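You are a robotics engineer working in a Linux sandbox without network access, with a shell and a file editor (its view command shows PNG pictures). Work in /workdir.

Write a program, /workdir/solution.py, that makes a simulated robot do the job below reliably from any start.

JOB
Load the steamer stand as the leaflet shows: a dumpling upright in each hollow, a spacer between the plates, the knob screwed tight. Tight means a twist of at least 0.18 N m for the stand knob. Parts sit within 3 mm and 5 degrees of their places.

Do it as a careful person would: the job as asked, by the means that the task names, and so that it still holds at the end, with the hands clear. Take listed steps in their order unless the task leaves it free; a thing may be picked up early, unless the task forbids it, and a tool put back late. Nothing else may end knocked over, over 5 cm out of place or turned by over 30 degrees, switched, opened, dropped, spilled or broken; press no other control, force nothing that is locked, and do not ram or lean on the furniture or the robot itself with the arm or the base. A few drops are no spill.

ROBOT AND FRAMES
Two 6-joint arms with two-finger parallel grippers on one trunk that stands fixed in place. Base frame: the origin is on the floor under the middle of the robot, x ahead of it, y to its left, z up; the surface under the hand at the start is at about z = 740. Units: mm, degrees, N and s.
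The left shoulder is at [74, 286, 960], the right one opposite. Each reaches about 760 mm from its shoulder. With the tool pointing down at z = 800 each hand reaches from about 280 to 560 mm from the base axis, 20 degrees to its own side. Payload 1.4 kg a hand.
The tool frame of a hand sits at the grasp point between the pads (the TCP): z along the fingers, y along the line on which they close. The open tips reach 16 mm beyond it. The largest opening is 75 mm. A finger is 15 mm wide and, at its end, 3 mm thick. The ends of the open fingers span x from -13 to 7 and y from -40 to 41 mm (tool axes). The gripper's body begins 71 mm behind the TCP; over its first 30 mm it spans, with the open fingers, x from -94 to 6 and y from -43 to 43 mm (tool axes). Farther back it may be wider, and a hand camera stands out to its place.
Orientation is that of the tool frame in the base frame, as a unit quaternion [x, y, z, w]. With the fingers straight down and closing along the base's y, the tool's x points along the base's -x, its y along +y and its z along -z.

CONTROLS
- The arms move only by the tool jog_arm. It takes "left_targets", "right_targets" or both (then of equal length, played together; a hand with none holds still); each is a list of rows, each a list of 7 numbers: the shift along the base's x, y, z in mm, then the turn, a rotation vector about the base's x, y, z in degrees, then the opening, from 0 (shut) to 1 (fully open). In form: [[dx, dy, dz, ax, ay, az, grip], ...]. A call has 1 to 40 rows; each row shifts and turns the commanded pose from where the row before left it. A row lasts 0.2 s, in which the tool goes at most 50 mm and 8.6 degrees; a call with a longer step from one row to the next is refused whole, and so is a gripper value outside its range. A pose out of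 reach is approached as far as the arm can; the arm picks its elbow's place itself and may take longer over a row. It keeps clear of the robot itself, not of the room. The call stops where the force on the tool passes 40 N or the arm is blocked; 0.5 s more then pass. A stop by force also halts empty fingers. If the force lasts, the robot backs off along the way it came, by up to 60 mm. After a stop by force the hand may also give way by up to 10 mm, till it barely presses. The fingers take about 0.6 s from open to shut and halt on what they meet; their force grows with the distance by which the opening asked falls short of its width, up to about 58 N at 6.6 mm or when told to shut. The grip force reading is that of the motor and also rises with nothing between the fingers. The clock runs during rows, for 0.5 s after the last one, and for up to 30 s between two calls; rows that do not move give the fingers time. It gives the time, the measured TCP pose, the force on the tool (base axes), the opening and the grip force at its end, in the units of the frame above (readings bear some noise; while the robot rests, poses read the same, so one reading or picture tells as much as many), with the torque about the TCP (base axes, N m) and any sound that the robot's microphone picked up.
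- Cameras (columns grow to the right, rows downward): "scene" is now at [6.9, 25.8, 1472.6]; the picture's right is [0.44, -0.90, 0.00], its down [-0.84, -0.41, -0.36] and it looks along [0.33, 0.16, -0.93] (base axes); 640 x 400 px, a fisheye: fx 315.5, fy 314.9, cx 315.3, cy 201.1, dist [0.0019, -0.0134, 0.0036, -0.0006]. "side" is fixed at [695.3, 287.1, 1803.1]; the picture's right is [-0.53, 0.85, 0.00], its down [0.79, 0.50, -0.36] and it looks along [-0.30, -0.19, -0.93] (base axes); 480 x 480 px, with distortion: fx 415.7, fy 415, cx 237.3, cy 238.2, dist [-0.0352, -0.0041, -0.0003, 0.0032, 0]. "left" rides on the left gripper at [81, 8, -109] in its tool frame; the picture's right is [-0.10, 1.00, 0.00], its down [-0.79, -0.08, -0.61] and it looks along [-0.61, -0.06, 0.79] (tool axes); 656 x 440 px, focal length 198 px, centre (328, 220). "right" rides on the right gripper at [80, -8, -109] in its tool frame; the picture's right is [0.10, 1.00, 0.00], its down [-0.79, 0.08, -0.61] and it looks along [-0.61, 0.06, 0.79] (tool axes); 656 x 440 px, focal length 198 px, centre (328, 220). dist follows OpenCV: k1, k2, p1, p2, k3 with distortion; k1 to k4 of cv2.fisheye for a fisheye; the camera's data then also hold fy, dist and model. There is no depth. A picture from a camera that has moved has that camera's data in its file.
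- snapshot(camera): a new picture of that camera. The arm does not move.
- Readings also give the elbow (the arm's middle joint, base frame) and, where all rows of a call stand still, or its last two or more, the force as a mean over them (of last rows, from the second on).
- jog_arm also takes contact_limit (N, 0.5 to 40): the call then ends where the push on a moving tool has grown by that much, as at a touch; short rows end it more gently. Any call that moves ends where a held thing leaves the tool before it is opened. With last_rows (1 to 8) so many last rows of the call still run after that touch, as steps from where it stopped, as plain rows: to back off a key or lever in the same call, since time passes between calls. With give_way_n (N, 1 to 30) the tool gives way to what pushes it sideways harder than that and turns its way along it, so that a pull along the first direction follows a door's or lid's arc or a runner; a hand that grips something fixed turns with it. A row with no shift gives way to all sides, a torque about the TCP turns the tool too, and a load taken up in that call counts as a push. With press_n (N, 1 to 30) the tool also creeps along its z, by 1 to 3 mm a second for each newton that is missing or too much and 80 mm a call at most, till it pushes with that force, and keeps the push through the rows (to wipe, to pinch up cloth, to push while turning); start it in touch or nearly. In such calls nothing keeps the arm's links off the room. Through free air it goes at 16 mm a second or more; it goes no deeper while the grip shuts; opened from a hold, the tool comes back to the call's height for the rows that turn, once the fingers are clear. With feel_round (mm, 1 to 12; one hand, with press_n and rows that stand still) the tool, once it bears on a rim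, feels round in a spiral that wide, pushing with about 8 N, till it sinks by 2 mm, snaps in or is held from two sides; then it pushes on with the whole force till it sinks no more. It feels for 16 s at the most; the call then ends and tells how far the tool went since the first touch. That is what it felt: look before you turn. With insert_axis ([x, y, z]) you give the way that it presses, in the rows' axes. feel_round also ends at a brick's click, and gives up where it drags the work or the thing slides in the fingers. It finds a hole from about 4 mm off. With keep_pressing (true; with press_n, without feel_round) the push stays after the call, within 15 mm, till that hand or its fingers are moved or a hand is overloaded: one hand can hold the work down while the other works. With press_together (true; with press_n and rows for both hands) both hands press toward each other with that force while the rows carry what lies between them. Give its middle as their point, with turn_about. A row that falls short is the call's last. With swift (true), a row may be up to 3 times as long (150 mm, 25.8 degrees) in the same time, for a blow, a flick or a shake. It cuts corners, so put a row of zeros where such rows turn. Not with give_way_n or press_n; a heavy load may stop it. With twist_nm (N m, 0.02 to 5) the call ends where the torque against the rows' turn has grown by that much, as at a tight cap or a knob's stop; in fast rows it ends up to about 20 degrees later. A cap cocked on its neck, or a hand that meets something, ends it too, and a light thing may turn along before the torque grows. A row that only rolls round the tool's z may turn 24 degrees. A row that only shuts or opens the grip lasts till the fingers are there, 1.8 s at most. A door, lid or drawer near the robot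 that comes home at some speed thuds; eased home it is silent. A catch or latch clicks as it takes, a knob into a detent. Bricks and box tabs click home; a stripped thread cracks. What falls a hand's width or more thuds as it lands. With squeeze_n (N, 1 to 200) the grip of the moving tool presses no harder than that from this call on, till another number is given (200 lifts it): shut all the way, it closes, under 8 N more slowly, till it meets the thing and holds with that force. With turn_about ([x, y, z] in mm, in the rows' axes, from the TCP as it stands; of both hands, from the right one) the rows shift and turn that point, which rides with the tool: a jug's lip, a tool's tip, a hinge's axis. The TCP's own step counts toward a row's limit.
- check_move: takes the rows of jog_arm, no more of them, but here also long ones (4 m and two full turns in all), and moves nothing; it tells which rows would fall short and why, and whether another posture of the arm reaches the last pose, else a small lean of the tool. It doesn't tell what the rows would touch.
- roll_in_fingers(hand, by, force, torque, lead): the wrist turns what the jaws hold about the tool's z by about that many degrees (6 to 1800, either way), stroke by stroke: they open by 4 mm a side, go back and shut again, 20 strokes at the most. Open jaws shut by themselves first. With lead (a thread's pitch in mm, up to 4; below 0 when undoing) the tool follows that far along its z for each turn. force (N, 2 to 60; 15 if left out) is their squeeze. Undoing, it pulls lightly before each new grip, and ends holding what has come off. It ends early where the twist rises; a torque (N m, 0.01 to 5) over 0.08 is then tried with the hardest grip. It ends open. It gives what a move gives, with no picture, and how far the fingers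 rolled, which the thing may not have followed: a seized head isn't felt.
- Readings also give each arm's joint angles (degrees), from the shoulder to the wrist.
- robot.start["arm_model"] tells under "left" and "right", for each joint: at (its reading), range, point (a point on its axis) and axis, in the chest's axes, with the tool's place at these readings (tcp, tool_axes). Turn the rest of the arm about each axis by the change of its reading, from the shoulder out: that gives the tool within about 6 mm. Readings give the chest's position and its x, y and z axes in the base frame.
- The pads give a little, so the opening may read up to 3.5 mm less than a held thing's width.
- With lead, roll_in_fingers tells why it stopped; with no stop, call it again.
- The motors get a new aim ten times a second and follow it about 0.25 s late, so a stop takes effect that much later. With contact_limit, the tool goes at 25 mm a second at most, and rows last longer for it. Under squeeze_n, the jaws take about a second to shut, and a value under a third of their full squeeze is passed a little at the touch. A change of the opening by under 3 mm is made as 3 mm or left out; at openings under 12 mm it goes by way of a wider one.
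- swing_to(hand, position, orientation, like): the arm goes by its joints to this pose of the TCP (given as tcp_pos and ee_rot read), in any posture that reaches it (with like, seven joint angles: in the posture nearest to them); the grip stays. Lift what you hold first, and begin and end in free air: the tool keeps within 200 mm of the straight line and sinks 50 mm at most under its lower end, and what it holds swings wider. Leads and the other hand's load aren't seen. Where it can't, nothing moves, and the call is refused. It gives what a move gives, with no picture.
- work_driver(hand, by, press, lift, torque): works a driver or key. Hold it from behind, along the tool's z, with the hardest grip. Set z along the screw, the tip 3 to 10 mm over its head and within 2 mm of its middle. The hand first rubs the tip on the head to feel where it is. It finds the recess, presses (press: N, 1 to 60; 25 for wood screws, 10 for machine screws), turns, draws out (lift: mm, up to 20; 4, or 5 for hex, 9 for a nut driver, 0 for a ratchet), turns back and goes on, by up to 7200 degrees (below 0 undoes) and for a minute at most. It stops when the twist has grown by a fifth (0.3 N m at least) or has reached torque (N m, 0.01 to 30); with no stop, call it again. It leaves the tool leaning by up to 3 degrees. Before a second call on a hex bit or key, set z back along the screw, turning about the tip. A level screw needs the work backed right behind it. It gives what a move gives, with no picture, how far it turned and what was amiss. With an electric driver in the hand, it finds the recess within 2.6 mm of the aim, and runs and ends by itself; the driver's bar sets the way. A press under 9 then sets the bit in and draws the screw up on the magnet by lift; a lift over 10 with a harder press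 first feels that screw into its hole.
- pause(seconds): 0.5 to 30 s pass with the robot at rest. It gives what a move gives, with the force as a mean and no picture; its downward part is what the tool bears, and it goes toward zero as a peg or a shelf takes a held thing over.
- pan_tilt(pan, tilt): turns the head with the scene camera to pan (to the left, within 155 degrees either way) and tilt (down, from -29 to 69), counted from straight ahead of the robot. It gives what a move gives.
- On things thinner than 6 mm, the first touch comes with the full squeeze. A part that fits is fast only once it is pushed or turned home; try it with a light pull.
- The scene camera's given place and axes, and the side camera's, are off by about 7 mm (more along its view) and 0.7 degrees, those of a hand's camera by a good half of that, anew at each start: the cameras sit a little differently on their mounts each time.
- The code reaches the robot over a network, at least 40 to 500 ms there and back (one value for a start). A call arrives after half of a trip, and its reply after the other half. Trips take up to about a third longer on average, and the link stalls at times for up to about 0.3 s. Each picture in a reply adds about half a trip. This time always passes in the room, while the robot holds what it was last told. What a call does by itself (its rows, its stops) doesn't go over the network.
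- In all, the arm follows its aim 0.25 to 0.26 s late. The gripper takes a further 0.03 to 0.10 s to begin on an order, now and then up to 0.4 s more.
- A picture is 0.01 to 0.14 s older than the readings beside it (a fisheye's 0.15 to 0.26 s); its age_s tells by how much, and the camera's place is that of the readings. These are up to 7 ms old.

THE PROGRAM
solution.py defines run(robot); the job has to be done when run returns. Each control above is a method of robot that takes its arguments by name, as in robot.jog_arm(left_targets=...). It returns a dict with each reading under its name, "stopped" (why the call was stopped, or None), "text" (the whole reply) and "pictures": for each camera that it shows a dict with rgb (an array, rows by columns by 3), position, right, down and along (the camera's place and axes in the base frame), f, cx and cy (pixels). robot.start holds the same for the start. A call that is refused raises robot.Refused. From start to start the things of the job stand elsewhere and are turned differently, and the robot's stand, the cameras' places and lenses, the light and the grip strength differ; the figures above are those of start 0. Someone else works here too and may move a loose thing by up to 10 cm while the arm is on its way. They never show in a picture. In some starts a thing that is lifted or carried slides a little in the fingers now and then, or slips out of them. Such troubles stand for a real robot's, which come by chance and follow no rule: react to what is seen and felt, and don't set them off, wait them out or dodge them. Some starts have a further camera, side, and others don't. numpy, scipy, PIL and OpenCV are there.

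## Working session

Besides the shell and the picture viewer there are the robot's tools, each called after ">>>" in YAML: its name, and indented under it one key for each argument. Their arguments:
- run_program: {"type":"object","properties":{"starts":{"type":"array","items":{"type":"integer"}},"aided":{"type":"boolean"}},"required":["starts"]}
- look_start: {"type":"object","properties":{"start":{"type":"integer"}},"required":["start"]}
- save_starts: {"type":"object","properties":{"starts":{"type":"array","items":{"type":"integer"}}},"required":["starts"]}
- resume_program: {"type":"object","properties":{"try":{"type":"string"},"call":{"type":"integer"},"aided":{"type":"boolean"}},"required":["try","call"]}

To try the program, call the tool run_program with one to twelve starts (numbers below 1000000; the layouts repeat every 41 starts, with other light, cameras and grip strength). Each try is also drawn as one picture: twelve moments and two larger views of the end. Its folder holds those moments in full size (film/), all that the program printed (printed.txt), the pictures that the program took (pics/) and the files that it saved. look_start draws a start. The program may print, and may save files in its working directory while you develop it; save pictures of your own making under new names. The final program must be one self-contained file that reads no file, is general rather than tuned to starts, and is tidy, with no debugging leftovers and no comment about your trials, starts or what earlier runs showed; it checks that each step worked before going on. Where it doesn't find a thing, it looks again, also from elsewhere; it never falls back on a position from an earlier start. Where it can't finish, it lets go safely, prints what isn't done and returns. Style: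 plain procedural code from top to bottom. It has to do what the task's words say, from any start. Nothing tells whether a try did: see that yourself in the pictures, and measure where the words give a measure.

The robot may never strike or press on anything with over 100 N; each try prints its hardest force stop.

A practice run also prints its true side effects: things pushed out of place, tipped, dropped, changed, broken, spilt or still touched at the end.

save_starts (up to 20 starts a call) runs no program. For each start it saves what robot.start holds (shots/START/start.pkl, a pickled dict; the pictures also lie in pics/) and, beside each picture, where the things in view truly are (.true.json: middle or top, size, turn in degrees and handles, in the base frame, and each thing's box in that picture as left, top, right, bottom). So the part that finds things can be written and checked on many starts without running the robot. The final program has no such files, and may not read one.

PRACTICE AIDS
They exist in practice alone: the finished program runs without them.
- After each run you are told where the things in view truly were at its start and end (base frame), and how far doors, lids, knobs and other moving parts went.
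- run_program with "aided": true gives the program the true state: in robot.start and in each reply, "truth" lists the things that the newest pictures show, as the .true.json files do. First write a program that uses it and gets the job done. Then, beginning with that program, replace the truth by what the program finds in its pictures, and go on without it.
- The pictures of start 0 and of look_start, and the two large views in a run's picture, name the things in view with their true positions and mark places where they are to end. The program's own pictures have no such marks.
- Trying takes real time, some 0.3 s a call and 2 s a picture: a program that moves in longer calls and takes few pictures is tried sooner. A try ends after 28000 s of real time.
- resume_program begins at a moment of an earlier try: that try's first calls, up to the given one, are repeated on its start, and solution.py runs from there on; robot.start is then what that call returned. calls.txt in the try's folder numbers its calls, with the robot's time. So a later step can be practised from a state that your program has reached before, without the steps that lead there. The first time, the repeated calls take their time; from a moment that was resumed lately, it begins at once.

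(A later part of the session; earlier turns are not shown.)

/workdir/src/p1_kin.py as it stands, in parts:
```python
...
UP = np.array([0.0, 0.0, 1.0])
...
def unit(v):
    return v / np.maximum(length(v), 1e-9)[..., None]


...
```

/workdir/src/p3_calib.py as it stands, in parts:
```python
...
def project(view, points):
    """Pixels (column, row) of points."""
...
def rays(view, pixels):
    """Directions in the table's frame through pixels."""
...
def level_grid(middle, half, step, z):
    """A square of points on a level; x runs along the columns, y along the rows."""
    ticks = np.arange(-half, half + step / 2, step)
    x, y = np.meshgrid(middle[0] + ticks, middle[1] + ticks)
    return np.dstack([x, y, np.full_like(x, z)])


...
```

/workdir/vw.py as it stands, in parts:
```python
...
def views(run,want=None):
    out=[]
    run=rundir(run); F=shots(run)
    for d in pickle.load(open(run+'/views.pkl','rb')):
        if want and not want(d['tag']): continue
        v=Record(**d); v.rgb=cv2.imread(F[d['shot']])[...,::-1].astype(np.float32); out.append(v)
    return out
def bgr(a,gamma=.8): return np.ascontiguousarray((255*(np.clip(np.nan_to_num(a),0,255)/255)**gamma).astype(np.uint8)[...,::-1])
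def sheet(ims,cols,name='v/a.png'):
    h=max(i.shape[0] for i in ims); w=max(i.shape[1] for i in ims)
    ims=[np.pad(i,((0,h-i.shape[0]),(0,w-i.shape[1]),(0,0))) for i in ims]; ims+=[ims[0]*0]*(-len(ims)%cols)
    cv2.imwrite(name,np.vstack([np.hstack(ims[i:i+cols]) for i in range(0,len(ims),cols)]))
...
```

```bash
cd /workdir && cat src/p2_motion.py && cat src/p3_calib.py
```

```text
# ---------------------------------------------------------------- moving

JAW_SPAN = 75.0
PARKED = np.array([-35.0, -15, 100, 65, 90, 0])


def new_arm(name, start):
    side = 1 if name == "left" else -1
    model = start["arm_model"][name]
    low, high = np.array(model["range"], float)[JOINTS].T
    low[2] = 18.0
    arm = Record(name=name, side=side, low=low, high=high, errors=ERRORS[:, 0].copy(),
                 foot=np.array([60.0, 300.0 * side, 960.0]), drift=np.zeros(3), way=np.zeros(6),
                 q=None, opening=JAW_SPAN, squeeze=200, load=None)
    read_arm(arm, start)
    arm.aim = arm.q.copy()
    picture = start["pictures"][name]
    place, axes, _ = forward(arm, arm.q)
    arm.lens = axes.T @ (np.array(picture["position"]) - place)
    arm.lens_axes = axes.T @ camera_axes(picture)
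    return arm


def read_arm(arm, reply):
    axes = Rotation.from_quat(reply[arm.name + "_ee_rot"]).as_matrix()
    q = inverse(arm, np.array(reply[arm.name + "_tcp_pos"]), axes)
    if arm.q is not None:
        arm.way = np.clip(arm.way + (q - arm.q) / 0.15 * (abs(q - arm.q) > 0.12), -1, 1)
    arm.q = q
    arm.width = reply[arm.name + "_width"]
    arm.force = np.array(reply[arm.name + "_contact_force"])
    arm.torque = np.array(reply[arm.name + "_torque"])


def tool_pose(arm):
    return true_pose(arm, arm.q, arm.way)


def send(arm, aims, **options):
    """Play a list of commanded joint angles as rows of jog_arm. Returns the last reply."""
    for first in range(0, len(aims), 40):
        chain = np.vstack([arm.aim, aims[first:first + 40]])
        places, axes, _ = forward(arm, chain)
        turns = turn_of(axes[1:] @ axes[:-1].transpose(0, 2, 1))
        rows = np.c_[np.diff(places, axis=0), turns, np.full(len(turns), arm.opening / JAW_SPAN)]
        reply = W.robot.jog_arm(**{arm.name + "_targets": rows.tolist()}, **options)
        arm.aim = chain[-1]
        for each in W.arms.values():
            read_arm(each, reply)
        if reply["stopped"] or "out of reach" in reply["text"]:
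            take_over(arm)
            raise Trouble(f"the {arm.name} arm stopped short: {reply['stopped'] or 'out of reach'}")
    return reply


def take_over(arm):
    """After a stop the commanded pose is unknown; it is taken to be where the arm is."""
    arm.aim = arm.q.copy()


def follow(arm, path, pace=1.0, rest=1):
    """Go along a dense path of motor angles, leading each joint by its friction."""
    path = np.vstack([arm.q, path])
    places, axes, _ = forward(arm, path)
    effort = np.maximum.reduce([length(np.diff(places, axis=0)) / 36,
                                length(turn_of(axes[1:] @ axes[:-1].transpose(0, 2, 1))) / 5.5,
                                abs(np.diff(path, axis=0)).max(1) / 9])
    progress = np.r_[0, np.cumsum(effort + 1e-6)]
    count = int(np.ceil(1.2 * progress[-1] / pace)) + 1
    even = np.arange(1, count + 1) / count
    eased = progress[-1] * np.interp(even, [0, 0.1, 0.8, 1], [0, 0.06, 0.88, 1])
    goals = np.stack([np.interp(eased, progress, joint) for joint in path.T], 1)
    lead = np.clip(arm.aim - arm.q, -FRICTION, FRICTION)
    carried = arm.aim - arm.q - lead
    aims, last = [], arm.q
    for n, goal in enumerate(goals):
        lead = np.clip(lead + FRICTION * (goal - last) / 0.08, -FRICTION, FRICTION)
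        aims.append(goal + lead + carried * max(0.0, 1 - (n + 1) / 3))
        last = goal
    aims = np.clip(aims + [aims[-1]] * rest, arm.low + 0.3, arm.high - 0.3)
    return send(arm, within_row_limits(arm, aims))


def within_row_limits(arm, aims):
    """Split the steps that are too long for one row."""
    chain = np.vstack([arm.aim, aims])
    places, axes, _ = forward(arm, chain)
    parts = np.maximum(length(np.diff(places, axis=0)) / 46, length(turn_of(axes[1:] @ axes[:-1].transpose(0, 2, 1))) / 8)
    return np.vstack([np.linspace(a, b, int(n) + 2)[1:] for a, b, n in zip(chain, chain[1:], parts)])


def straight_line(start, goal, count):
    """Poses from one (place, axes) to another, the first left out."""
    share = np.arange(1, count + 1)[:, None] / count
    return start[0] + share * (goal[0] - start[0]), turn(share * turn_of(goal[1] @ start[1].T)) @ start[1]


def through(arm, places, axes):
    """Motor angles along a row of poses, with the gears' play on the side that each joint moves to."""
    plain = motor_angles(arm, places, axes)
    if spare_angle(arm, plain).min() < 0:
        raise Trouble(f"the {arm.name} arm cannot reach {np.round(places[-1])}")
    way, last, path = arm.way, motor_angles(arm, *tool_pose(arm)), []
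    for q in plain:
        way = np.clip(way + (q - last) / 0.15, -1, 1)
        path.append(q - arm.errors[3] * way)
        last = q


def glide(arm, place, axes=None, pace=0.5):
    """Move the tool in a straight line."""
    now = tool_pose(arm)
    goal = (place, now[1] if axes is None else axes)
    count = int(max(length(place - now[0]) / 3, length(turn_of(goal[1] @ now[1].T)))) + 1
    return follow(arm, through(arm, *straight_line(now, goal, count)), pace)


def settle(arm, place, axes, within=0.7, point=(0, 0, 0), rounds=5):
    """Nudge the joints till a point of the tool is where the pose puts it. Returns what is left."""
    point = np.array(point, float)
    for n in range(rounds + 1):
        now, now_axes = tool_pose(arm)
        miss = np.r_[place + axes @ point - now - now_axes @ point, turn_of(axes @ now_axes.T)]
        if n == rounds or (length(miss[:3]) < within and length(miss[3:]) < 0.9):
            return length(miss[:3])
        moved, moved_axes = true_pose(arm, arm.q + 0.1 * np.eye(6), arm.way)
        effect = 10 * np.c_[moved + moved_axes @ point - now - now_axes @ point, turn_of(moved_axes @ now_axes.T)].T
        weight = np.array([1, 1, 1, 0.8, 0.8, 0.8]) / within
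        lag = arm.aim - arm.q
        best = None
        for choice in range(1, 64):
            used = np.array([choice >> k & 1 for k in range(6)], bool)
            step = np.zeros(6)
            step[used] = np.linalg.lstsq(effect[:, used] * weight[:, None], miss * weight, rcond=None)[0]
            reverses = step * lag < 0.5 * FRICTION * abs(step)
            scatter = np.where(reverses, 0.15, 0.06) * used * length(effect.T * weight)
            cost = (((effect @ step - miss) * weight) ** 2).sum() + (scatter ** 2).sum()
            if best is None or cost < best[0]:
                best = (cost, step, reverses & used)
        _, step, reverses = best
        aim = np.where(reverses, arm.q + step + 0.9 * FRICTION * np.sign(step), arm.aim + step)
        send(arm, within_row_limits(arm, np.clip([aim], arm.low + 0.3, arm.high - 0.3)))


def jaws(arm, opening, squeeze=None):
    """Open the jaws to a width, or shut them (0) with a squeeze in N. Returns the width read."""
    arm.opening = opening
    options = {} if squeeze in (None, arm.squeeze) else {"squeeze_n": squeeze}
    arm.squeeze = options.get("squeeze_n", arm.squeeze)
    send(arm, [arm.aim] * 2, **options)
    for _ in range(4):
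        before = arm.width
        if abs(before - opening) < 1.5:
            break
        send(arm, [arm.aim])
        if abs(arm.width - before) < 0.4:
            break
    return arm.width


# ---------------------------------------------------------------- cameras

def camera_axes(picture):
    return Rotation.from_matrix(np.array([picture["right"], picture["down"], picture["along"]]).T).as_matrix()


def fisheye_radius(view, angle):
    k = view.lens["dist"]
    return angle * np.polyval([k[3], k[2], k[1], k[0], 1], angle ** 2)


def project(view, points):
    """Pixels (column, row) of points."""
    c = (points - view.place) @ view.axes
    if view.lens.get("model") == "fisheye":
        off = np.maximum(length(c[..., :2]), 1e-9)
        flat = c[..., :2] * (fisheye_radius(view, np.arctan2(off, c[..., 2])) / off)[..., None]
    else:
        flat = c[..., :2] / np.maximum(c[..., 2:], 1e-3)
    return flat * view.focal + view.centre


def rays(view, pixels):
    """Directions in the table's frame through pixels."""
    flat = (np.asarray(pixels, float) - view.centre) / view.focal
    if view.lens.get("model") == "fisheye":
        angles = np.linspace(0, 1.45, 300)
        angle = np.interp(length(flat), fisheye_radius(view, angles), angles)
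        flat = unit(flat) * np.tan(angle)[..., None]
    return unit(np.concatenate([flat, np.ones(flat.shape[:-1] + (1,))], -1)) @ view.axes.T


def on_level(view, directions, z):
    """Where rays from the camera meet the level z."""
    return view.place + directions * ((z - view.place[2]) / np.minimum(directions[..., 2], -1e-3))[..., None]


def sample(image, pixels, outside=np.nan):
    """The image's values at an array of pixels with two leading dimensions."""
    pixels = np.clip(pixels, -9, 9999).astype(np.float32)
    return cv2.remap(image, pixels[..., 0], pixels[..., 1], cv2.INTER_LINEAR,
                     borderMode=cv2.BORDER_CONSTANT, borderValue=(outside,) * 4)


def level_grid(middle, half, step, z):
    """A square of points on a level; x runs along the columns, y along the rows."""
    ticks = np.arange(-half, half + step / 2, step)
    x, y = np.meshgrid(middle[0] + ticks, middle[1] + ticks)
    return np.dstack([x, y, np.full_like(x, z)])


def new_view(camera):
    """Take a picture, with the camera's pose as far as the readings tell it."""
    picture = W.robot.snapshot(camera=camera)["pictures"][camera]
    view = Record(camera=camera, rgb=picture["rgb"].astype(np.float32), lens=picture,
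                  focal=np.array([picture["f"], picture.get("fy", picture["f"])]),
                  centre=np.array([picture["cx"], picture["cy"]]) - 0.5,
                  place=np.array(picture["position"], float), axes=camera_axes(picture))
    if camera in HANDS:
        arm = W.arms[camera]
        view.q, view.way, view.width = arm.q.copy(), arm.way.copy(), arm.width
        view.place, view.axes = lens_pose(arm, arm.errors, *tool_pose(arm))
    return view


def lens_pose(arm, errors, place, axes):
    return place + axes @ (arm.lens + errors[4, :3]), axes @ turn(errors[4, 3:]) @ arm.lens_axes


# ---------------------------------------------------------------- calibration on the table top

def table_mask(view):
    red, green, blue = np.moveaxis(cv2.GaussianBlur(view.rgb, (0, 0), 1.2) + 4, -1, 0)
    mask = (red > 1.25 * green) & (blue > 0.62 * green) & (red > 25)
    return cv2.morphologyEx(mask.astype(np.uint8), cv2.MORPH_OPEN, np.ones((3, 3)))


def find_marks(view):
    """Find marks in the table's mottle, in a picture that is first laid flat on the table."""
    height = view.place[2] - TABLE
    step = 1.25 if view.camera in HANDS else 2.0
    middle = view.place + 0.5 * height * unit(view.axes[:, 2] * [1, 1, 0])
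    grid = level_grid(middle, min(2.6 * height, 320 * step), step, TABLE)
    pixels = project(view, grid)
    grey = cv2.GaussianBlur(np.log(view.rgb @ np.float32([0.5, 0.35, 0.15]) + 5), (0, 0), 0.6)
    valid = sample(cv2.erode(table_mask(view), np.ones((5, 5))).astype(np.float32), pixels, 0) > 0.99
    detail = np.minimum(length(np.gradient(pixels, axis=0)), length(np.gradient(pixels, axis=1)))
    valid = (valid & (detail > 0.35) & (length(grid - view.place) < 3.5 * height)).astype(np.float32)
    view.mark_rays, view.mark_looks = np.zeros((0, 3)), np.zeros((0, 128), np.float32)
    if valid.sum() < 500:
        return
    flat = sample(grey, pixels, 0) * valid
    fine, coarse = (cv2.GaussianBlur(flat, (0, 0), mm / step) / (cv2.GaussianBlur(valid, (0, 0), mm / step) + 1e-6)
                    for mm in (1.0, 9.0))
    mottle = (fine - coarse) * valid
    image = np.clip(128 + 45 * mottle / (mottle[valid > 0].std() + 1e-6), 0, 255).astype(np.uint8)
    finder = cv2.SIFT_create(contrastThreshold=0.03, enable_precise_upscale=True)
    keys = finder.detect(image, cv2.erode(valid.astype(np.uint8), np.ones((9, 9))))
    keys, looks = finder.compute(image, sorted(keys, key=lambda k: -k.response * k.size)[:1500])
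    if keys:
        spots = grid[0, 0] + step * np.array([[*k.pt, 0] for k in keys])
        view.mark_rays, view.mark_looks = unit(spots - view.place) @ view.axes, looks


def mark_places(view):
    return on_level(view, view.mark_rays @ view.axes.T, TABLE)[:, :2]


def match_marks(places, looks, other_places, other_looks, gate):
    """Index pairs of marks that look alike, lie within gate of each other and agree on one mapping."""
    none = np.zeros(0, int), np.zeros(0, int)
    if len(places) < 12 or len(other_places) < 12:
        return none
    near = cKDTree(places).sparse_distance_matrix(cKDTree(other_places), gate, output_type="ndarray")
    i, j = near["i"], near["j"]
    unlike = np.concatenate([length(looks[i[k:k + 50000]] - other_looks[j[k:k + 50000]])
                             for k in range(0, len(i) + 1, 50000)])
    order = np.argsort(unlike)
    order = order[unlike[order] < 230]
    order = order[np.unique(i[order], return_index=True)[1]]
    if len(order) < 12:
        return none
    i, j = i[order], j[order]
    _, agree = cv2.findHomography(places[i], other_places[j], cv2.RANSAC, 1.5)
    agree = np.zeros(len(i), bool) if agree is None else agree.ravel() > 0
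    return (i[agree], j[agree]) if agree.sum() >= 12 else none


def marks_and_slopes(view, which):
    """Where marks lie on the table, and how that changes as the camera shifts and turns."""
    directions = view.mark_rays[which] @ view.axes.T
    spots = on_level(view, directions, TABLE)
    by_shift = np.eye(3)[:2] - directions[:, :2, None] / directions[:, 2:, None] * UP
    by_turn = np.cross((spots - view.place)[:, None], by_shift) * np.pi / 180
    return spots[:, :2], np.concatenate([by_shift, by_turn], 2)


def nudge_view(view, change):
    view.place, view.axes = view.place + change[:3], turn(change[3:]) @ view.axes


def align_views(views):
    """Adjust the cameras' poses till all pictures agree on the table's marks. Returns the linked views."""
    links = []
    for a, one in enumerate(views):
        for b, other in enumerate(views[:a]):
            i, j = match_marks(mark_places(one), one.mark_looks, mark_places(other), other.mark_looks, 75)
            if len(i) >= 20:
                links.append((a, b, i, j))
    given = [(view.place, view.axes) for view in views]
    for tolerance in (30, 30, 10, 3, 1, 1, 1, 1):
        normal, pull = np.eye(6 * len(views)) / 100, np.zeros(6 * len(views))
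        for n, (view, (place, axes)) in enumerate(zip(views, given)):
            pull[6 * n:6 * n + 6] = np.r_[view.place - place, turn_of(view.axes @ axes.T)] / 100
        for a, b, i, j in links:
            (spots, slopes), (other_spots, other_slopes) = marks_and_slopes(views[a], i), marks_and_slopes(views[b], j)
            miss = spots - other_spots
            slope = np.concatenate([slopes, -other_slopes], 2)
            # Misses count relative to the cameras' height, or shrinking the scene would pay.
            slope[:, :, [2, 8]] -= miss[:, :, None] / (views[a].place[2] + views[b].place[2] - 2 * TABLE)
            weight = 1 / (0.25 + (length(miss) / tolerance) ** 2)
            index = np.r_[6 * a:6 * a + 6, 6 * b:6 * b + 6]
            normal[np.ix_(index, index)] += np.einsum("n,nki,nkj->ij", weight, slope, slope)
            pull[index] += np.einsum("n,nki,nk->i", weight, slope, miss)
        for view, change in zip(views, -np.linalg.solve(normal, pull).reshape(-1, 6)):
            nudge_view(view, change)
    linked = {links[0][0]} if links else set()
    for _ in views:
        linked |= {n for a, b, _, _ in links if a in linked or b in linked for n in (a, b)}
    return [views[n] for n in sorted(linked)]


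def reframe(place, axes, frame):
    """A camera pose after the map is shifted, turned and scaled within the table's plane."""
    pivot, rotation = np.array([400, 0, TABLE]), about(2, frame[2])
    return pivot + (place - pivot) @ rotation.T * (1 + frame[3] / 100) + [frame[0], frame[1], 0], rotation @ axes


def fit_arms(free_frame=False):
    """Fit both arms' errors to the camera poses seen so far. Returns the map's fitted frame."""
    data = {}
    for name, arm in W.arms.items():
        q, way, place, axes = (np.array(column) for column in zip(*W.sightings[name]))
        data[name] = (q, way, gravity_torque(arm, q), place, axes)

    def unpack(x):
        errors = {name: ERRORS[:, 0] + ERRORS[:, 1] * x[7 + 36 * n:43 + 36 * n].reshape(6, 6) for n, name in enumerate(HANDS)}
        return x[:4] * free_frame, x[4:7] * STAND_LEAN_SPREAD, errors

    def misses(x):
        frame, lean, errors = unpack(x)
        out = [x[:4] * 0.01, x[4:]]
        for name, arm in W.arms.items():
            q, way, torque, seen_place, seen_axes = data[name]
            place, axes, _ = forward(arm, q + joint_error(errors[name], torque, way))
            rotation, shift = mounting(arm, errors[name], lean)
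            place, axes = lens_pose(arm, errors[name], place @ rotation.T + shift, rotation @ axes)
            seen_place, seen_axes = reframe(seen_place, seen_axes, frame)
            miss = np.c_[(seen_place - place) / 0.45, turn_of(seen_axes @ axes.transpose(0, 2, 1)) / 0.09].ravel()
            out.append(miss / (1 + (miss / 3) ** 2) ** 0.25)
        return np.concatenate(out)

    W.fit = least_squares(misses, W.fit, method="lm", max_nfev=900 if free_frame else 170).x
    frame, W.lean, errors = unpack(W.fit)
    for name, arm in W.arms.items():
        arm.errors = errors[name]
    return frame


def remember_marks(view):
    """Add the view's marks to the map, where it has few so far."""
    places = mark_places(view)
    fresh = np.ones(len(places), bool)
    if len(W.map_places) and len(places):
        fresh = cKDTree(W.map_places).query_ball_point(places, 8, return_length=True) < 12
    W.map_places = np.vstack([W.map_places, places[fresh]])
    W.map_looks = np.vstack([W.map_looks, view.mark_looks[fresh]])


def locate_view(view, gate):
    """Correct a view's pose by the map. Returns how well the marks fix it, as mm of doubt."""
    find_marks(view)
    i, j = match_marks(mark_places(view), view.mark_looks, W.map_places, W.map_looks, gate)
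    if len(i) < 15:
        return np.inf
    place, axes = view.place, view.axes
    trust = (np.array([1, 1, 1, 5, 5, 5]) / (gate / 5)) ** 2
    for tolerance in (10, 2, 0.7, 0.7):
        spots, slope = marks_and_slopes(view, i)
        miss = spots - W.map_places[j]
        weight = 1 / (0.4 + (length(miss) / tolerance) ** 2)
        normal = np.einsum("n,nki,nkj->ij", weight, slope, slope) + np.diag(trust)
        pull = np.einsum("n,nki,nk->i", weight, slope, miss) + trust * np.r_[view.place - place, turn_of(view.axes @ axes.T)]
        nudge_view(view, -np.linalg.solve(normal, pull))
    return np.sqrt(np.trace(np.linalg.inv(normal)[:3, :3]))


def look(arm):
    """A hand camera's picture with its true pose; each one also refines the arm's calibration."""
    arm.drift = np.zeros(3)
    view = new_view(arm.name)
    doubt = locate_view(view, 12)
    if doubt < 0.6:
        remember_marks(view)
        W.sightings[arm.name].append((view.q, view.way, view.place, view.axes))
        fit_arms()
    if doubt < 1.2:
        arm.drift = view_tool_pose(arm, view)[0] - tool_pose(arm)[0]
    return view


def view_tool_pose(arm, view):
    axes = view.axes @ (turn(arm.errors[4, 3:]) @ arm.lens_axes).T
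    return view.place - axes @ (arm.lens + arm.errors[4, :3]), axes


def swing(arm, q):
    """Move high above everything by the joints."""
    follow(arm, np.linspace(arm.q, q, 40)[1:])


# Survey poses as bearing and distance from the arm's foot (inward positive), height, heading and tilt.
SURVEY = [(5, 330, 1000, 0, 15), (10, 400, 985, -70, 10), (25, 400, 990, -35, 25), (45, 430, 1040, -15, 35),
          (50, 330, 985, -75, -5), (40, 300, 985, 10, 0), (25, 390, 985, 80, 0), (10, 380, 1000, 50, 25),
          (-12, 380, 990, 20, 15)]


def calibrate():
    """Survey the table with both hand cameras, map its marks and fit the arms' errors."""
    views = []
    for arm in W.arms.values():
        place, axes = tool_pose(arm)
        rise = motor_angles(arm, at_height(arm.foot + 0.85 * (place - arm.foot), 1030), attitude(bearing(place - arm.foot), 25))
        follow(arm, np.vstack([np.linspace(arm.q, rise, 20), np.linspace(rise, PARKED, 20)]))
    for arm in W.arms.values():
        for inward, distance, z, heading, tilt in SURVEY:
            way = -arm.side * inward
            swing(arm, motor_angles(arm, at_height(arm.foot + distance * toward(way), z), attitude(way - arm.side * heading, tilt)))
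            views.append(new_view(arm.name))
            find_marks(views[-1])
        swing(arm, PARKED)
    views = align_views(views)
    for view in views:
        W.sightings[view.camera].append((view.q, view.way, view.place, view.axes))
    if min(len(seen) for seen in W.sightings.values()) < 4:
        raise Trouble("the table's pattern could not be followed, so the arms are not calibrated")
    frame = fit_arms(free_frame=True)
    W.sightings = {name: [] for name in HANDS}
    for view in views:
        view.place, view.axes = reframe(view.place, view.axes, frame)
        W.sightings[view.camera].append((view.q, view.way, view.place, view.axes))
        find_marks(view)
        remember_marks(view)


def wake(robot):
    W.robot = robot
    W.lean, W.fit = np.zeros(3), np.zeros(79)
    W.arms = {name: new_arm(name, robot.start) for name in HANDS}
    W.sightings = {name: [] for name in HANDS}
    W.map_places, W.map_looks = np.zeros((0, 2)), np.zeros((0, 128), np.float32)
```

```bash
cd /workdir && cat src/dev.py && cat vw.py && cat g1.py && cat ex1.py
```

```text
# ---- development only
import pickle as _pk, time as _tm, traceback as _tb
np.set_printoptions(precision=2, suppress=True, linewidth=170)
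CALLS = []; VIEWS = []
class Proxy:
    def __init__(s, robot):
        s.r = robot; s.start = robot.start; s.Refused = robot.Refused; s.truth = {}; s.n = 0; s.shots = 0; s.time = 0; s.last = robot.start
        CALLS.append(('start', {}, robot.start))
    def __getattr__(s, name):
        def call(**kw):
            r = getattr(s.r, name)(**kw); s.n += 1
            s.time = r.get('time', s.time); s.last = r
            for p in (r.get('pictures') or {}).values(): p['shot'] = s.shots; s.shots += 1
            rr = dict(r)
            if rr.get('pictures'):
                rr['pictures'] = {c: {**p, 'rgb': None} for c, p in rr['pictures'].items()}
            CALLS.append((name, kw, rr))
            extra = [l for l in r['text'].split('\n') if not l.startswith(('left_', 'right_', 'chest', 'head', 'time', 'taken', 'left joints', 'right joints'))]
            if extra: print('   [%d] %s' % (s.n, ' / '.join(extra)[:400]))
            return r
        return call
def tag(view, name):
    VIEWS.append(dict(tag=name, call=W.robot.n, camera=view.camera, place=view.place, axes=view.axes, focal=view.focal, centre=view.centre,
        lens={k: v for k, v in view.lens.items() if k != 'rgb'}, shot=view.lens['shot'],
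        tool=view_tool_pose(W.arms[view.camera], view) if view.camera in HANDS else None, width=getattr(view, 'width', None)))
    return view
def say(*a):
    print('[%d %.0fs]' % (W.robot.n, W.robot.time), *a)
def truth(name):
    return [np.array(t['centre']) for t in W.robot.start.get('truth', []) if t['name'] == name]
def dev_run(robot, body):
    t = _tm.time(); c = _tm.process_time()
    try: body(Proxy(robot))
    except Exception: print(_tb.format_exc()[-900:])
    finally:
        if type(robot).__name__ != 'Replay':
            _pk.dump(CALLS, open('calls.pkl', 'wb')); _pk.dump(VIEWS, open('views.pkl', 'wb'))
        print('real %.0f cpu %.0f' % (_tm.time() - t, _tm.process_time() - c))
import pickle,glob,cv2,numpy as np,sys
exec(''.join(open(f).read() for f in sorted(glob.glob('/workdir/src/p*.py'))))
np.set_printoptions(precision=2,suppress=True,linewidth=170)
def rundir(run): return glob.glob(f'/workdir/runs/{run}*')[0]
def shots(run): return [f for f in sorted(glob.glob(run+'/pics/*.png'),key=lambda f:int(f.split('/')[-1].split('_')[0])) if not f.split('/')[-1].startswith('000_')]
def calls(run): return pickle.load(open(rundir(run)+'/calls.pkl','rb'))
def views(run,want=None):
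    out=[]
    run=rundir(run); F=shots(run)
    for d in pickle.load(open(run+'/views.pkl','rb')):
        if want and not want(d['tag']): continue
        v=Record(**d); v.rgb=cv2.imread(F[d['shot']])[...,::-1].astype(np.float32); out.append(v)
    return out
def bgr(a,gamma=.8): return np.ascontiguousarray((255*(np.clip(np.nan_to_num(a),0,255)/255)**gamma).astype(np.uint8)[...,::-1])
def sheet(ims,cols,name='v/a.png'):
    h=max(i.shape[0] for i in ims); w=max(i.shape[1] for i in ims)
    ims=[np.pad(i,((0,h-i.shape[0]),(0,w-i.shape[1]),(0,0))) for i in ims]; ims+=[ims[0]*0]*(-len(ims)%cols)
    cv2.imwrite(name,np.vstack([np.hstack(ims[i:i+cols]) for i in range(0,len(ims),cols)]))
def crop(v,c,half,k,pts=(),label=None):
    c=np.round(c); t=(np.arange(2*half*k)+.5)/k-half
    s=-1 if v.camera!='scene' else 1
    px=np.dstack(np.meshgrid(c[0]+s*t,c[1]+s*t)).astype('f4')
    im=bgr(cv2.remap(v.rgb,px[...,0],px[...,1],cv2.INTER_CUBIC))
    for n,P in enumerate(pts):
        for p in np.reshape(P,(-1,2)):
            if np.isfinite(p).all(): cv2.circle(im,tuple(np.clip(np.round((s*(p-c)+half)*k-.5),-99,9999).astype(int).tolist()),1,[(0,255,0),(255,128,0),(0,255,255),(255,0,255)][n%4],-1)
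    cv2.putText(im,label if label is not None else f'{v.tag} {v.call}',(3,13),0,.45,(255,255,0))
    return im
from vw import *
V=views('009'); P=[v for v in V if v.tag=='plate']
# hole blobs, triangulated over plate views
c0=np.array([346,215,750.])
ims=[]
for v in [P[1],P[2],P[4]]:
    g=level_grid(c0,95,.36,751); im=bgr(sample(v.rgb,project(v,g),0)); ims.append(im)
for v in [P[3],P[6],P[7]]:
    ims.append(crop(v,project(v,c0+[0,0,8]),66,4))
sheet(ims,3)
def go(arm,P,hd,t,name):
    R=attitude(hd,t); P=np.array(P,float); r=glide(arm,P,R,1.0); e0=tool_pose(arm)[0]-P
    n=W.robot.n; left=settle(arm,P,R); p0=tool_pose(arm)[0]; v=tag(look(arm),name)
    say(name,'glide err',e0,'settled %.2f in %d'%(left,W.robot.n-n-1),'vision moved it',tool_pose(arm)[0]-p0,'drift',arm.drift)
def body(robot):
    wake(robot); calibrate(); L,R=W.arms['left'],W.arms['right']
    say(W.lean,len(W.map_places),[len(s) for s in W.sightings.values()]); print(L.errors[[0,4]],R.errors[[0,4]])
    robot.pan_tilt(pan=10,tilt=55); robot.pause(seconds=.5); v=new_view('scene'); p=v.place; say('head',locate_view(v,50),v.place-p); tag(v,'head')
    pl=truth('steamer plate')[0]; st=truth('steamer stand')[0]; sp=truth('brass spacer')[1]; du=truth('rice dumpling')[0]
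    go(L,pl+[60,0,150],-10,0,'plate'); go(L,pl+[70,0,50],-10,0,'plate'); go(L,pl+[0,0,50],-10,0,'plate'); go(L,pl+[0,0,45],-10,-15,'plate')
    go(L,pl+[0,0,50],-80,0,'plate'); go(L,pl+[0,0,50],60,0,'plate'); go(L,pl+[0,0,50],0,35,'plate'); go(L,pl+[60,0,70],0,50,'plate')
    go(L,pl+[0,0,150],-30,20,'up')
    go(L,st+[-50,30,160],-30,30,'stand'); go(L,st+[-30,20,130],-30,35,'stand');go(L,st+[-60,40,110],-30,45,'stand'); go(L,st+[-70,50,20],-30,35,'stand'); go(L,st+[-60,45,-20],-30,45,'stand')
    go(L,st+[-120,80,160],-30,20,'up'); swing(L,PARKED)
    go(R,du+[60,-60,150],10,0,'dump'); go(R,du+[70,0,50],10,0,'dump'); go(R,du+[0,0,50],10,0,'dump'); go(R,du+[20,0,50],10,45,'dump'); go(R,du+[20,-20,50],-70,30,'dump')
    go(R,sp+[-60,-60,120],10,20,'up'); go(R,sp+[0,0,50],15,25,'spacer'); go(R,sp+[10,0,45],15,50,'spacer')
    go(R,[600,-260,810],5,25,'knob'); go(R,[615,-260,805],5,50,'knob')
    go(R,[450,-260,900],5,15,'up'); go(R,[390,-260,850],5,0,'fingers')
    for w in (55,35,15,0):
        jaws(R,w); tag(look(R),'fingers')
```

```bash
cd /workdir && python3 -c "
from vw import *
V=views('009')
for i,v in enumerate(V): print(i,v.tag,v.call,v.camera,v.place,None if v.tool is None else v.tool[0],v.width)
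" && cat shots/0/pics/000_scene.true.json 2>/dev/null | head -c 2500; ls shots/0 shots/0/pics
```

```text
0 head 43 scene [  36.84   14.71 1478.3 ] None None
1 plate 46 left [ 333.19  237.18 1013.84] [405.92 215.08 904.53] 75.1
2 plate 53 left [341.85 235.88 913.09] [415.59 213.54 804.54] 75.1
3 plate 60 left [271.48 236.65 912.  ] [345.67 216.53 803.3 ] 75.1
4 plate 67 left [306.   231.08 924.64] [347.31 214.86 799.2 ] 75.1
5 plate 71 left [339.06 291.42 913.48] [343.89 215.54 804.18] 75.1
6 plate 77 left [300.75 153.79 913.86] [346.07 215.03 804.61] 75.1
7 plate 81 left [220.89 224.51 847.98] [346.08 216.   802.6 ] 75.1
8 plate 88 left [272.28 223.07 836.33] [404.95 213.61 822.41] 75.1
9 up 95 left [257.65 276.87 982.03] [345.82 216.72 901.44] 75.1
10 stand 102 left [ 325.69  114.03 1042.56] [425.73  46.56 984.92] 75.1
11 stand 108 left [ 341.7   109.95 1001.69] [445.79  41.03 953.83] 75.1
12 stand 115 left [304.59 132.01 956.67] [414.46  59.12 934.04] 75.1
13 stand 122 left [302.67 139.97 890.31] [406.18  69.28 843.43] 75.1
14 stand 129 left [304.91 137.63 826.05] [414.62  64.53 802.59] 75.1
15 up 136 left [ 265.86  161.57 1063.58] [354.46 100.12 984.16] 75.1
16 dump 141 right [ 301.83 -234.91 1016.22] [ 376.63 -212.41  914.36] 75.1
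17 dump 148 right [ 309.38 -174.36  916.  ] [ 385.06 -152.77  814.76] 75.1
18 dump 154 right [ 237.63 -174.67  913.93] [ 313.83 -153.44  813.03] 75.1
19 dump 161 right [ 211.28 -183.29  828.5 ] [ 334.96 -152.87  812.69] 75.1
20 dump 167 right [288.39 -63.72 863.99] [ 335.62 -172.67  814.93] 75.1
21 up 173 right [ 440.73 -217.66  941.49] [ 545.5  -190.75  872.27] 75.1
22 spacer 180 right [ 496.16 -170.25  860.69] [ 603.2  -132.33  800.56] 75.1
23 spacer 184 right [ 494.2  -171.53  801.66] [ 615.71 -130.3   796.67] 75.1
24 knob 187 right [ 486.75 -278.99  868.91] [ 599.67 -261.11  810.51] 75.1
25 knob 194 right [ 488.96 -278.22  808.61] [ 615.88 -259.79  806.38] 75.1
26 up 201 right [ 348.68 -277.38  976.8 ] [ 448.75 -260.21  898.42] 75.1
27 fingers 208 right [ 313.93 -275.68  952.33] [ 389.97 -259.66  850.25] 75.1
28 fingers 210 right [ 313.97 -275.54  952.32] [ 390.   -259.51  850.21] 55.1
29 fingers 212 right [ 314.07 -275.46  952.28] [ 390.09 -259.4   850.17] 35.0
30 fingers 214 right [ 314.08 -275.36  952.26] [ 390.12 -259.28  850.16] 15.0
31 fingers 216 right [ 314.19 -275.34  952.28] [ 390.2  -259.24  850.16] 0.0
{"time_s": 0.0, "things": [{"name": "steamer stand", "centre": [475.0, 20.0, 824.0], "size": [124.0, 124.0, 168.0], "yaw": 41.0, "tilt": 0, "foot_top_z": [740.0, 908.0]}, {"name": "steamer plate", "centre": [346.0, 215.0, 754.0], "size": [168.0, 168.0, 28.0], "yaw": -90.0, "tilt": 0, "foot_top_z": [740.0, 768.0], "box": [279, 133, 345, 191]}, {"name": "rice dumpling", "centre": [315.0, -153.0, 764.0], "size": [38.0, 36.0, 40.0], "yaw": -86.0, "tilt": 0, "foot_top_z": [744.0, 783.0], "box": [434, 224, 450, 238]}, {"name": "rice dumpling", "centre": [319.0, -221.0, 764.0], "size": [38.0, 36.0, 40.0], "yaw": -49.0, "tilt": 0, "foot_top_z": [744.0, 783.0], "box":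 [458, 232, 473, 248]}, {"name": "rice dumpling", "centre": [324.0, -288.0, 764.0], "size": [38.0, 36.0, 40.0], "yaw": -12.0, "tilt": 0, "foot_top_z": [744.0, 783.0], "box": [482, 241, 497, 258]}, {"name": "rice dumpling", "centre": [328.0, -356.0, 764.0], "size": [38.0, 36.0, 40.0], "yaw": 25.0, "tilt": 0, "foot_top_z": [744.0, 783.0], "box": [503, 249, 518, 265]}, {"name": "brass spacer", "centre": [636.0, -52.0, 752.0], "size": [22.0, 22.0, 24.0], "yaw": -112.0, "tilt": 0, "foot_top_z": [740.0, 764.0]}, {"name": "steamer plate", "centre": [382.0, 470.0, 754.0], "size": [168.0, 168.0, 28.0], "yaw": -95.0, "tilt": 0, "foot_top_z": [740.0, 768.0], "box": [241, 109, 266, 141]}, {"name": "rice dumpling", "centre": [382.0, -148.0, 764.0], "size": [38.0, 36.0, 40.0], "yaw": -49.0, "tilt": 0, "foot_top_z": [744.0, 783.0], "box": [441, 200, 456, 214]}, {"name": "rice dumpling", "centre": [387.0, -216.0, 764.0], "size": [38.0, 36.0, 40.0], "yaw": -12.0, "tilt": 0, "foot_top_z": [744.0, 783.0], "box": [465, 209, 479, 223]}, {"name": "rice dumpling", "centre": [392.0, -284.0, 764.0], "size": [38.0, 36.0, 40.0], "yaw": 25.0, "tilt": 0, "foot_top_z": [744.0, 783.0], "box": [486, 217, 500, 233]}, {"name": "rice dumpling", "centre": [396.0, -352.0, 764.0], "size": [38.0, 36.0, 40.0], "yaw": 62.0, "tilt": 0, "foot_top_z": [744.0, 783.0], "box": [507, 226, 520, 241]}, {"name": "brass spacer", "centre": [605.0, -131.0, 752.0], "size": [22.0, 22.0, 24.0], "yaw": -62.0, "tilt": 0, "foot_top_z": [740.0, 764.0], "box": [456, 133, 467, 145]}, {"name": "steamer plate", "centre": [518.0, 315.0, 754.0], "size": [168.0, 168.0, 28.0], "yaw": -50.0, "tilt": 0, "foot_top_z": [740.0, 768.0], "box": [278, 101, 337, 126]}, {"name": "rice dumpling", "centre": [450.0, -144.0, 764.0], "size": [38.0, 36.0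, 40.0], "yaw": -12.0, "tilt": 0shots/0:
pics
start.pkl

shots/0/pics:
000_left.json
000_left.png
000_left.true.json
000_right.json
000_right.png
000_right.true.json
000_scene.json
000_scene.png
000_scene.true.json
000_side.json
000_side.png
000_side.true.json
```

View /workdir/start0/pics/000_side.png

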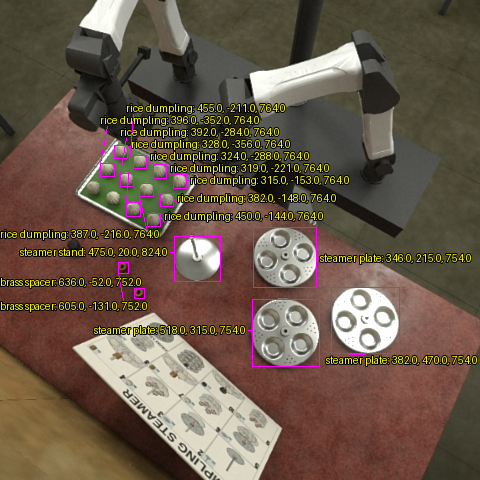

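```bash
cd /workdir && cat > g2.py <<'E'
from vw import *
V=views('009')
ims=[cv2.rotate(bgr(V[i].rgb),cv2.ROTATE_180) for i in (10,11,12,13,14,8)]
sheet(ims,2)
E
python3 g2.py
```

```text
(no output)
```

View /workdir/v/a.png

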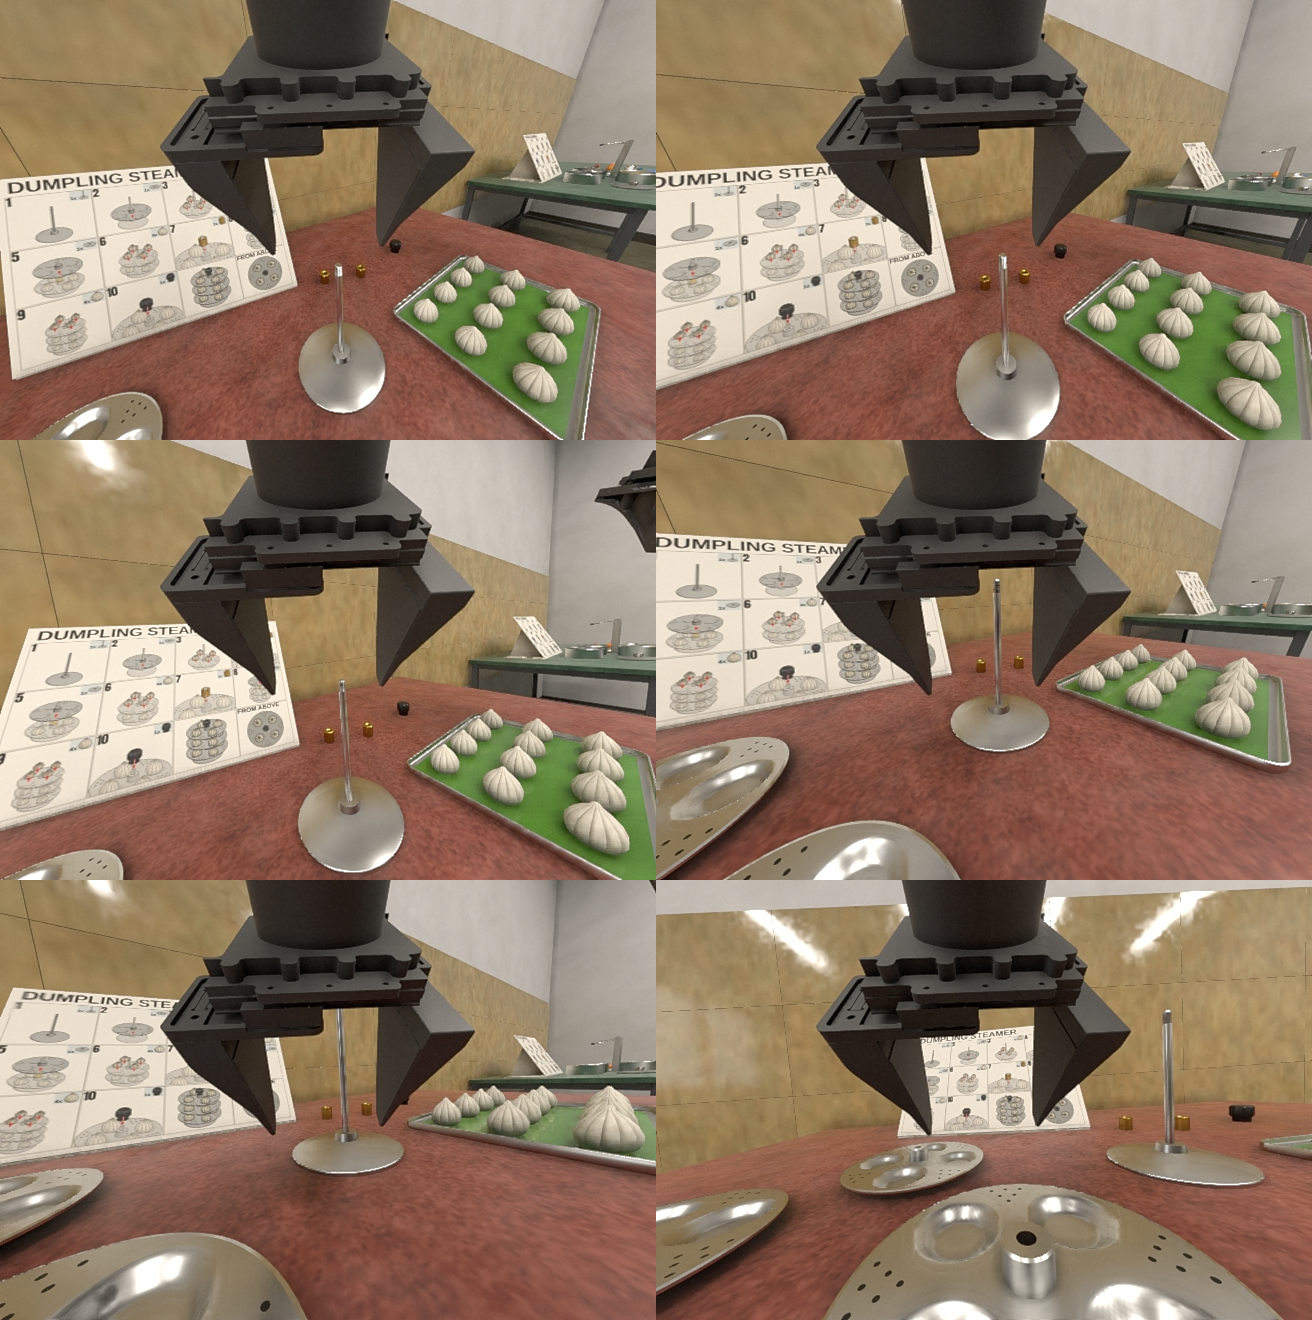

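```bash
cd /workdir && cat >> vw.py <<'E'
def side(v,c,half,z0,z1,k,label=None,ticks=10):
    """picture resampled on the vertical plane through c facing the camera; k px per mm"""
    d=unit((np.array([c[0],c[1],0])-v.place)*[1,1,0]); r=np.array([d[1],-d[0],0])
    u,z=np.meshgrid(np.arange(-half*k,half*k+1)/k,z1-np.arange(0,(z1-z0)*k+1)/k)
    px=project(v,np.array([c[0],c[1],0])+u[...,None]*r+z[...,None]*UP).astype('f4')
    im=bgr(cv2.remap(v.rgb,px[...,0],px[...,1],cv2.INTER_CUBIC))
    for zz in range(int(np.ceil(z0/ticks)*ticks),int(z1)+1,ticks):
        y=int(round((z1-zz)*k)); cv2.line(im,(0,y),(8,y),(0,255,0)); cv2.putText(im,str(zz),(9,y+4),0,.35,(0,255,0))
    for uu in range(-int(half//5*5),int(half)+1,5):
        x=int(round((uu+half)*k)); cv2.line(im,(x,im.shape[0]-1),(x,im.shape[0]-(16 if uu==0 else 9 if uu%10==0 else 5)),(0,255,255))
    cv2.putText(im,label if label is not None else f'{v.tag} {v.call}',(40,13),0,.45,(255,255,0))
    return im
def top(v,c,half,k,label=None,pts=()):
    g=level_grid(c,half,1/k,c[2]); px=project(v,g).astype('f4')
    im=bgr(cv2.remap(v.rgb,px[...,0],px[...,1],cv2.INTER_CUBIC))
    for n,P in enumerate(pts):
        for p in np.reshape(P,(-1,np.shape(P)[-1])):
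            cv2.circle(im,(int(round((p[0]-c[0]+half)*k)),int(round((p[1]-c[1]+half)*k))),1,[(0,255,0),(255,128,0),(0,255,255),(255,0,255)][n%4],-1)
    cv2.putText(im,label if label is not None else f'{v.tag} {v.call}',(3,13),0,.45,(255,255,0))
    return im
def tri(obs):
    A=np.zeros((3,3));b=np.zeros(3)
    for v,px in obs:
        d=rays(v,px); M=np.eye(3)-np.outer(d,d); A+=M; b+=M@v.place
    p=np.linalg.solve(A,b); return p,[project(v,p)-px for v,px in obs]
E
cat > g2.py <<'E'
from vw import *
V=views('009')
un=lambda x,y:np.array([655-x%656,439-y%440],float)
p,e=tri([(V[10],un(339,266)),(V[11],un(1003,257)),(V[12],un(343,681)),(V[13],un(996,579)),(V[8],un(1167,1011))]); print(p,e)
sheet([side(V[i],p,18,880,915,8) for i in (10,11,12,13,8)]+[side(V[i],p,18,735,770,8) for i in (10,12,13,14,8)],5)
E
python3 g2.py
```

```text
[474.87   1.3  907.88] [array([ 0.48, -0.38]), array([-0.09,  0.34]), array([1.09, 0.58]), array([-0.92, -0.55]), array([-0.86,  0.15])]
```

View /workdir/v/a.png

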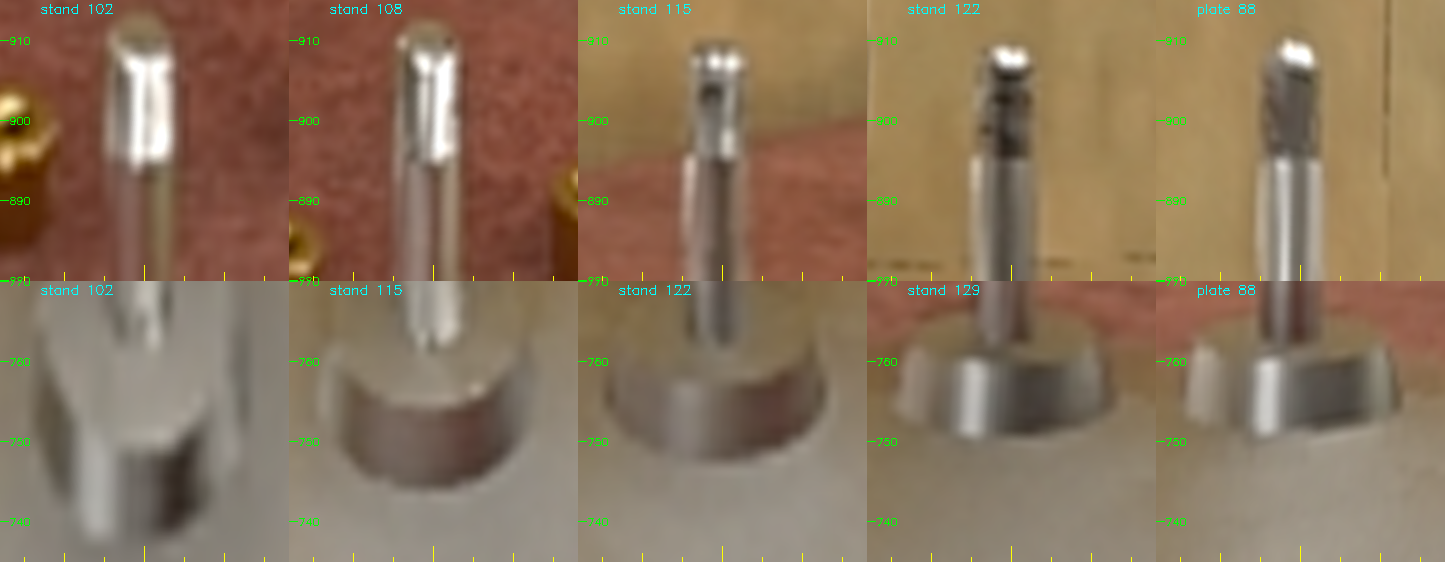

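```bash
cd /workdir && grep -i head runs/009*/printed.txt; cat > g2.py <<'E'
from vw import *
V=views('009')
c=np.array([360,204,751.])
sheet([top(V[i],c,92,3.5) for i in (2,3,5,6)],2)
E
python3 g2.py
```

```text
[43 102s] head 1.2725190017337988 [  7.14   1.51 -10.7 ]
```

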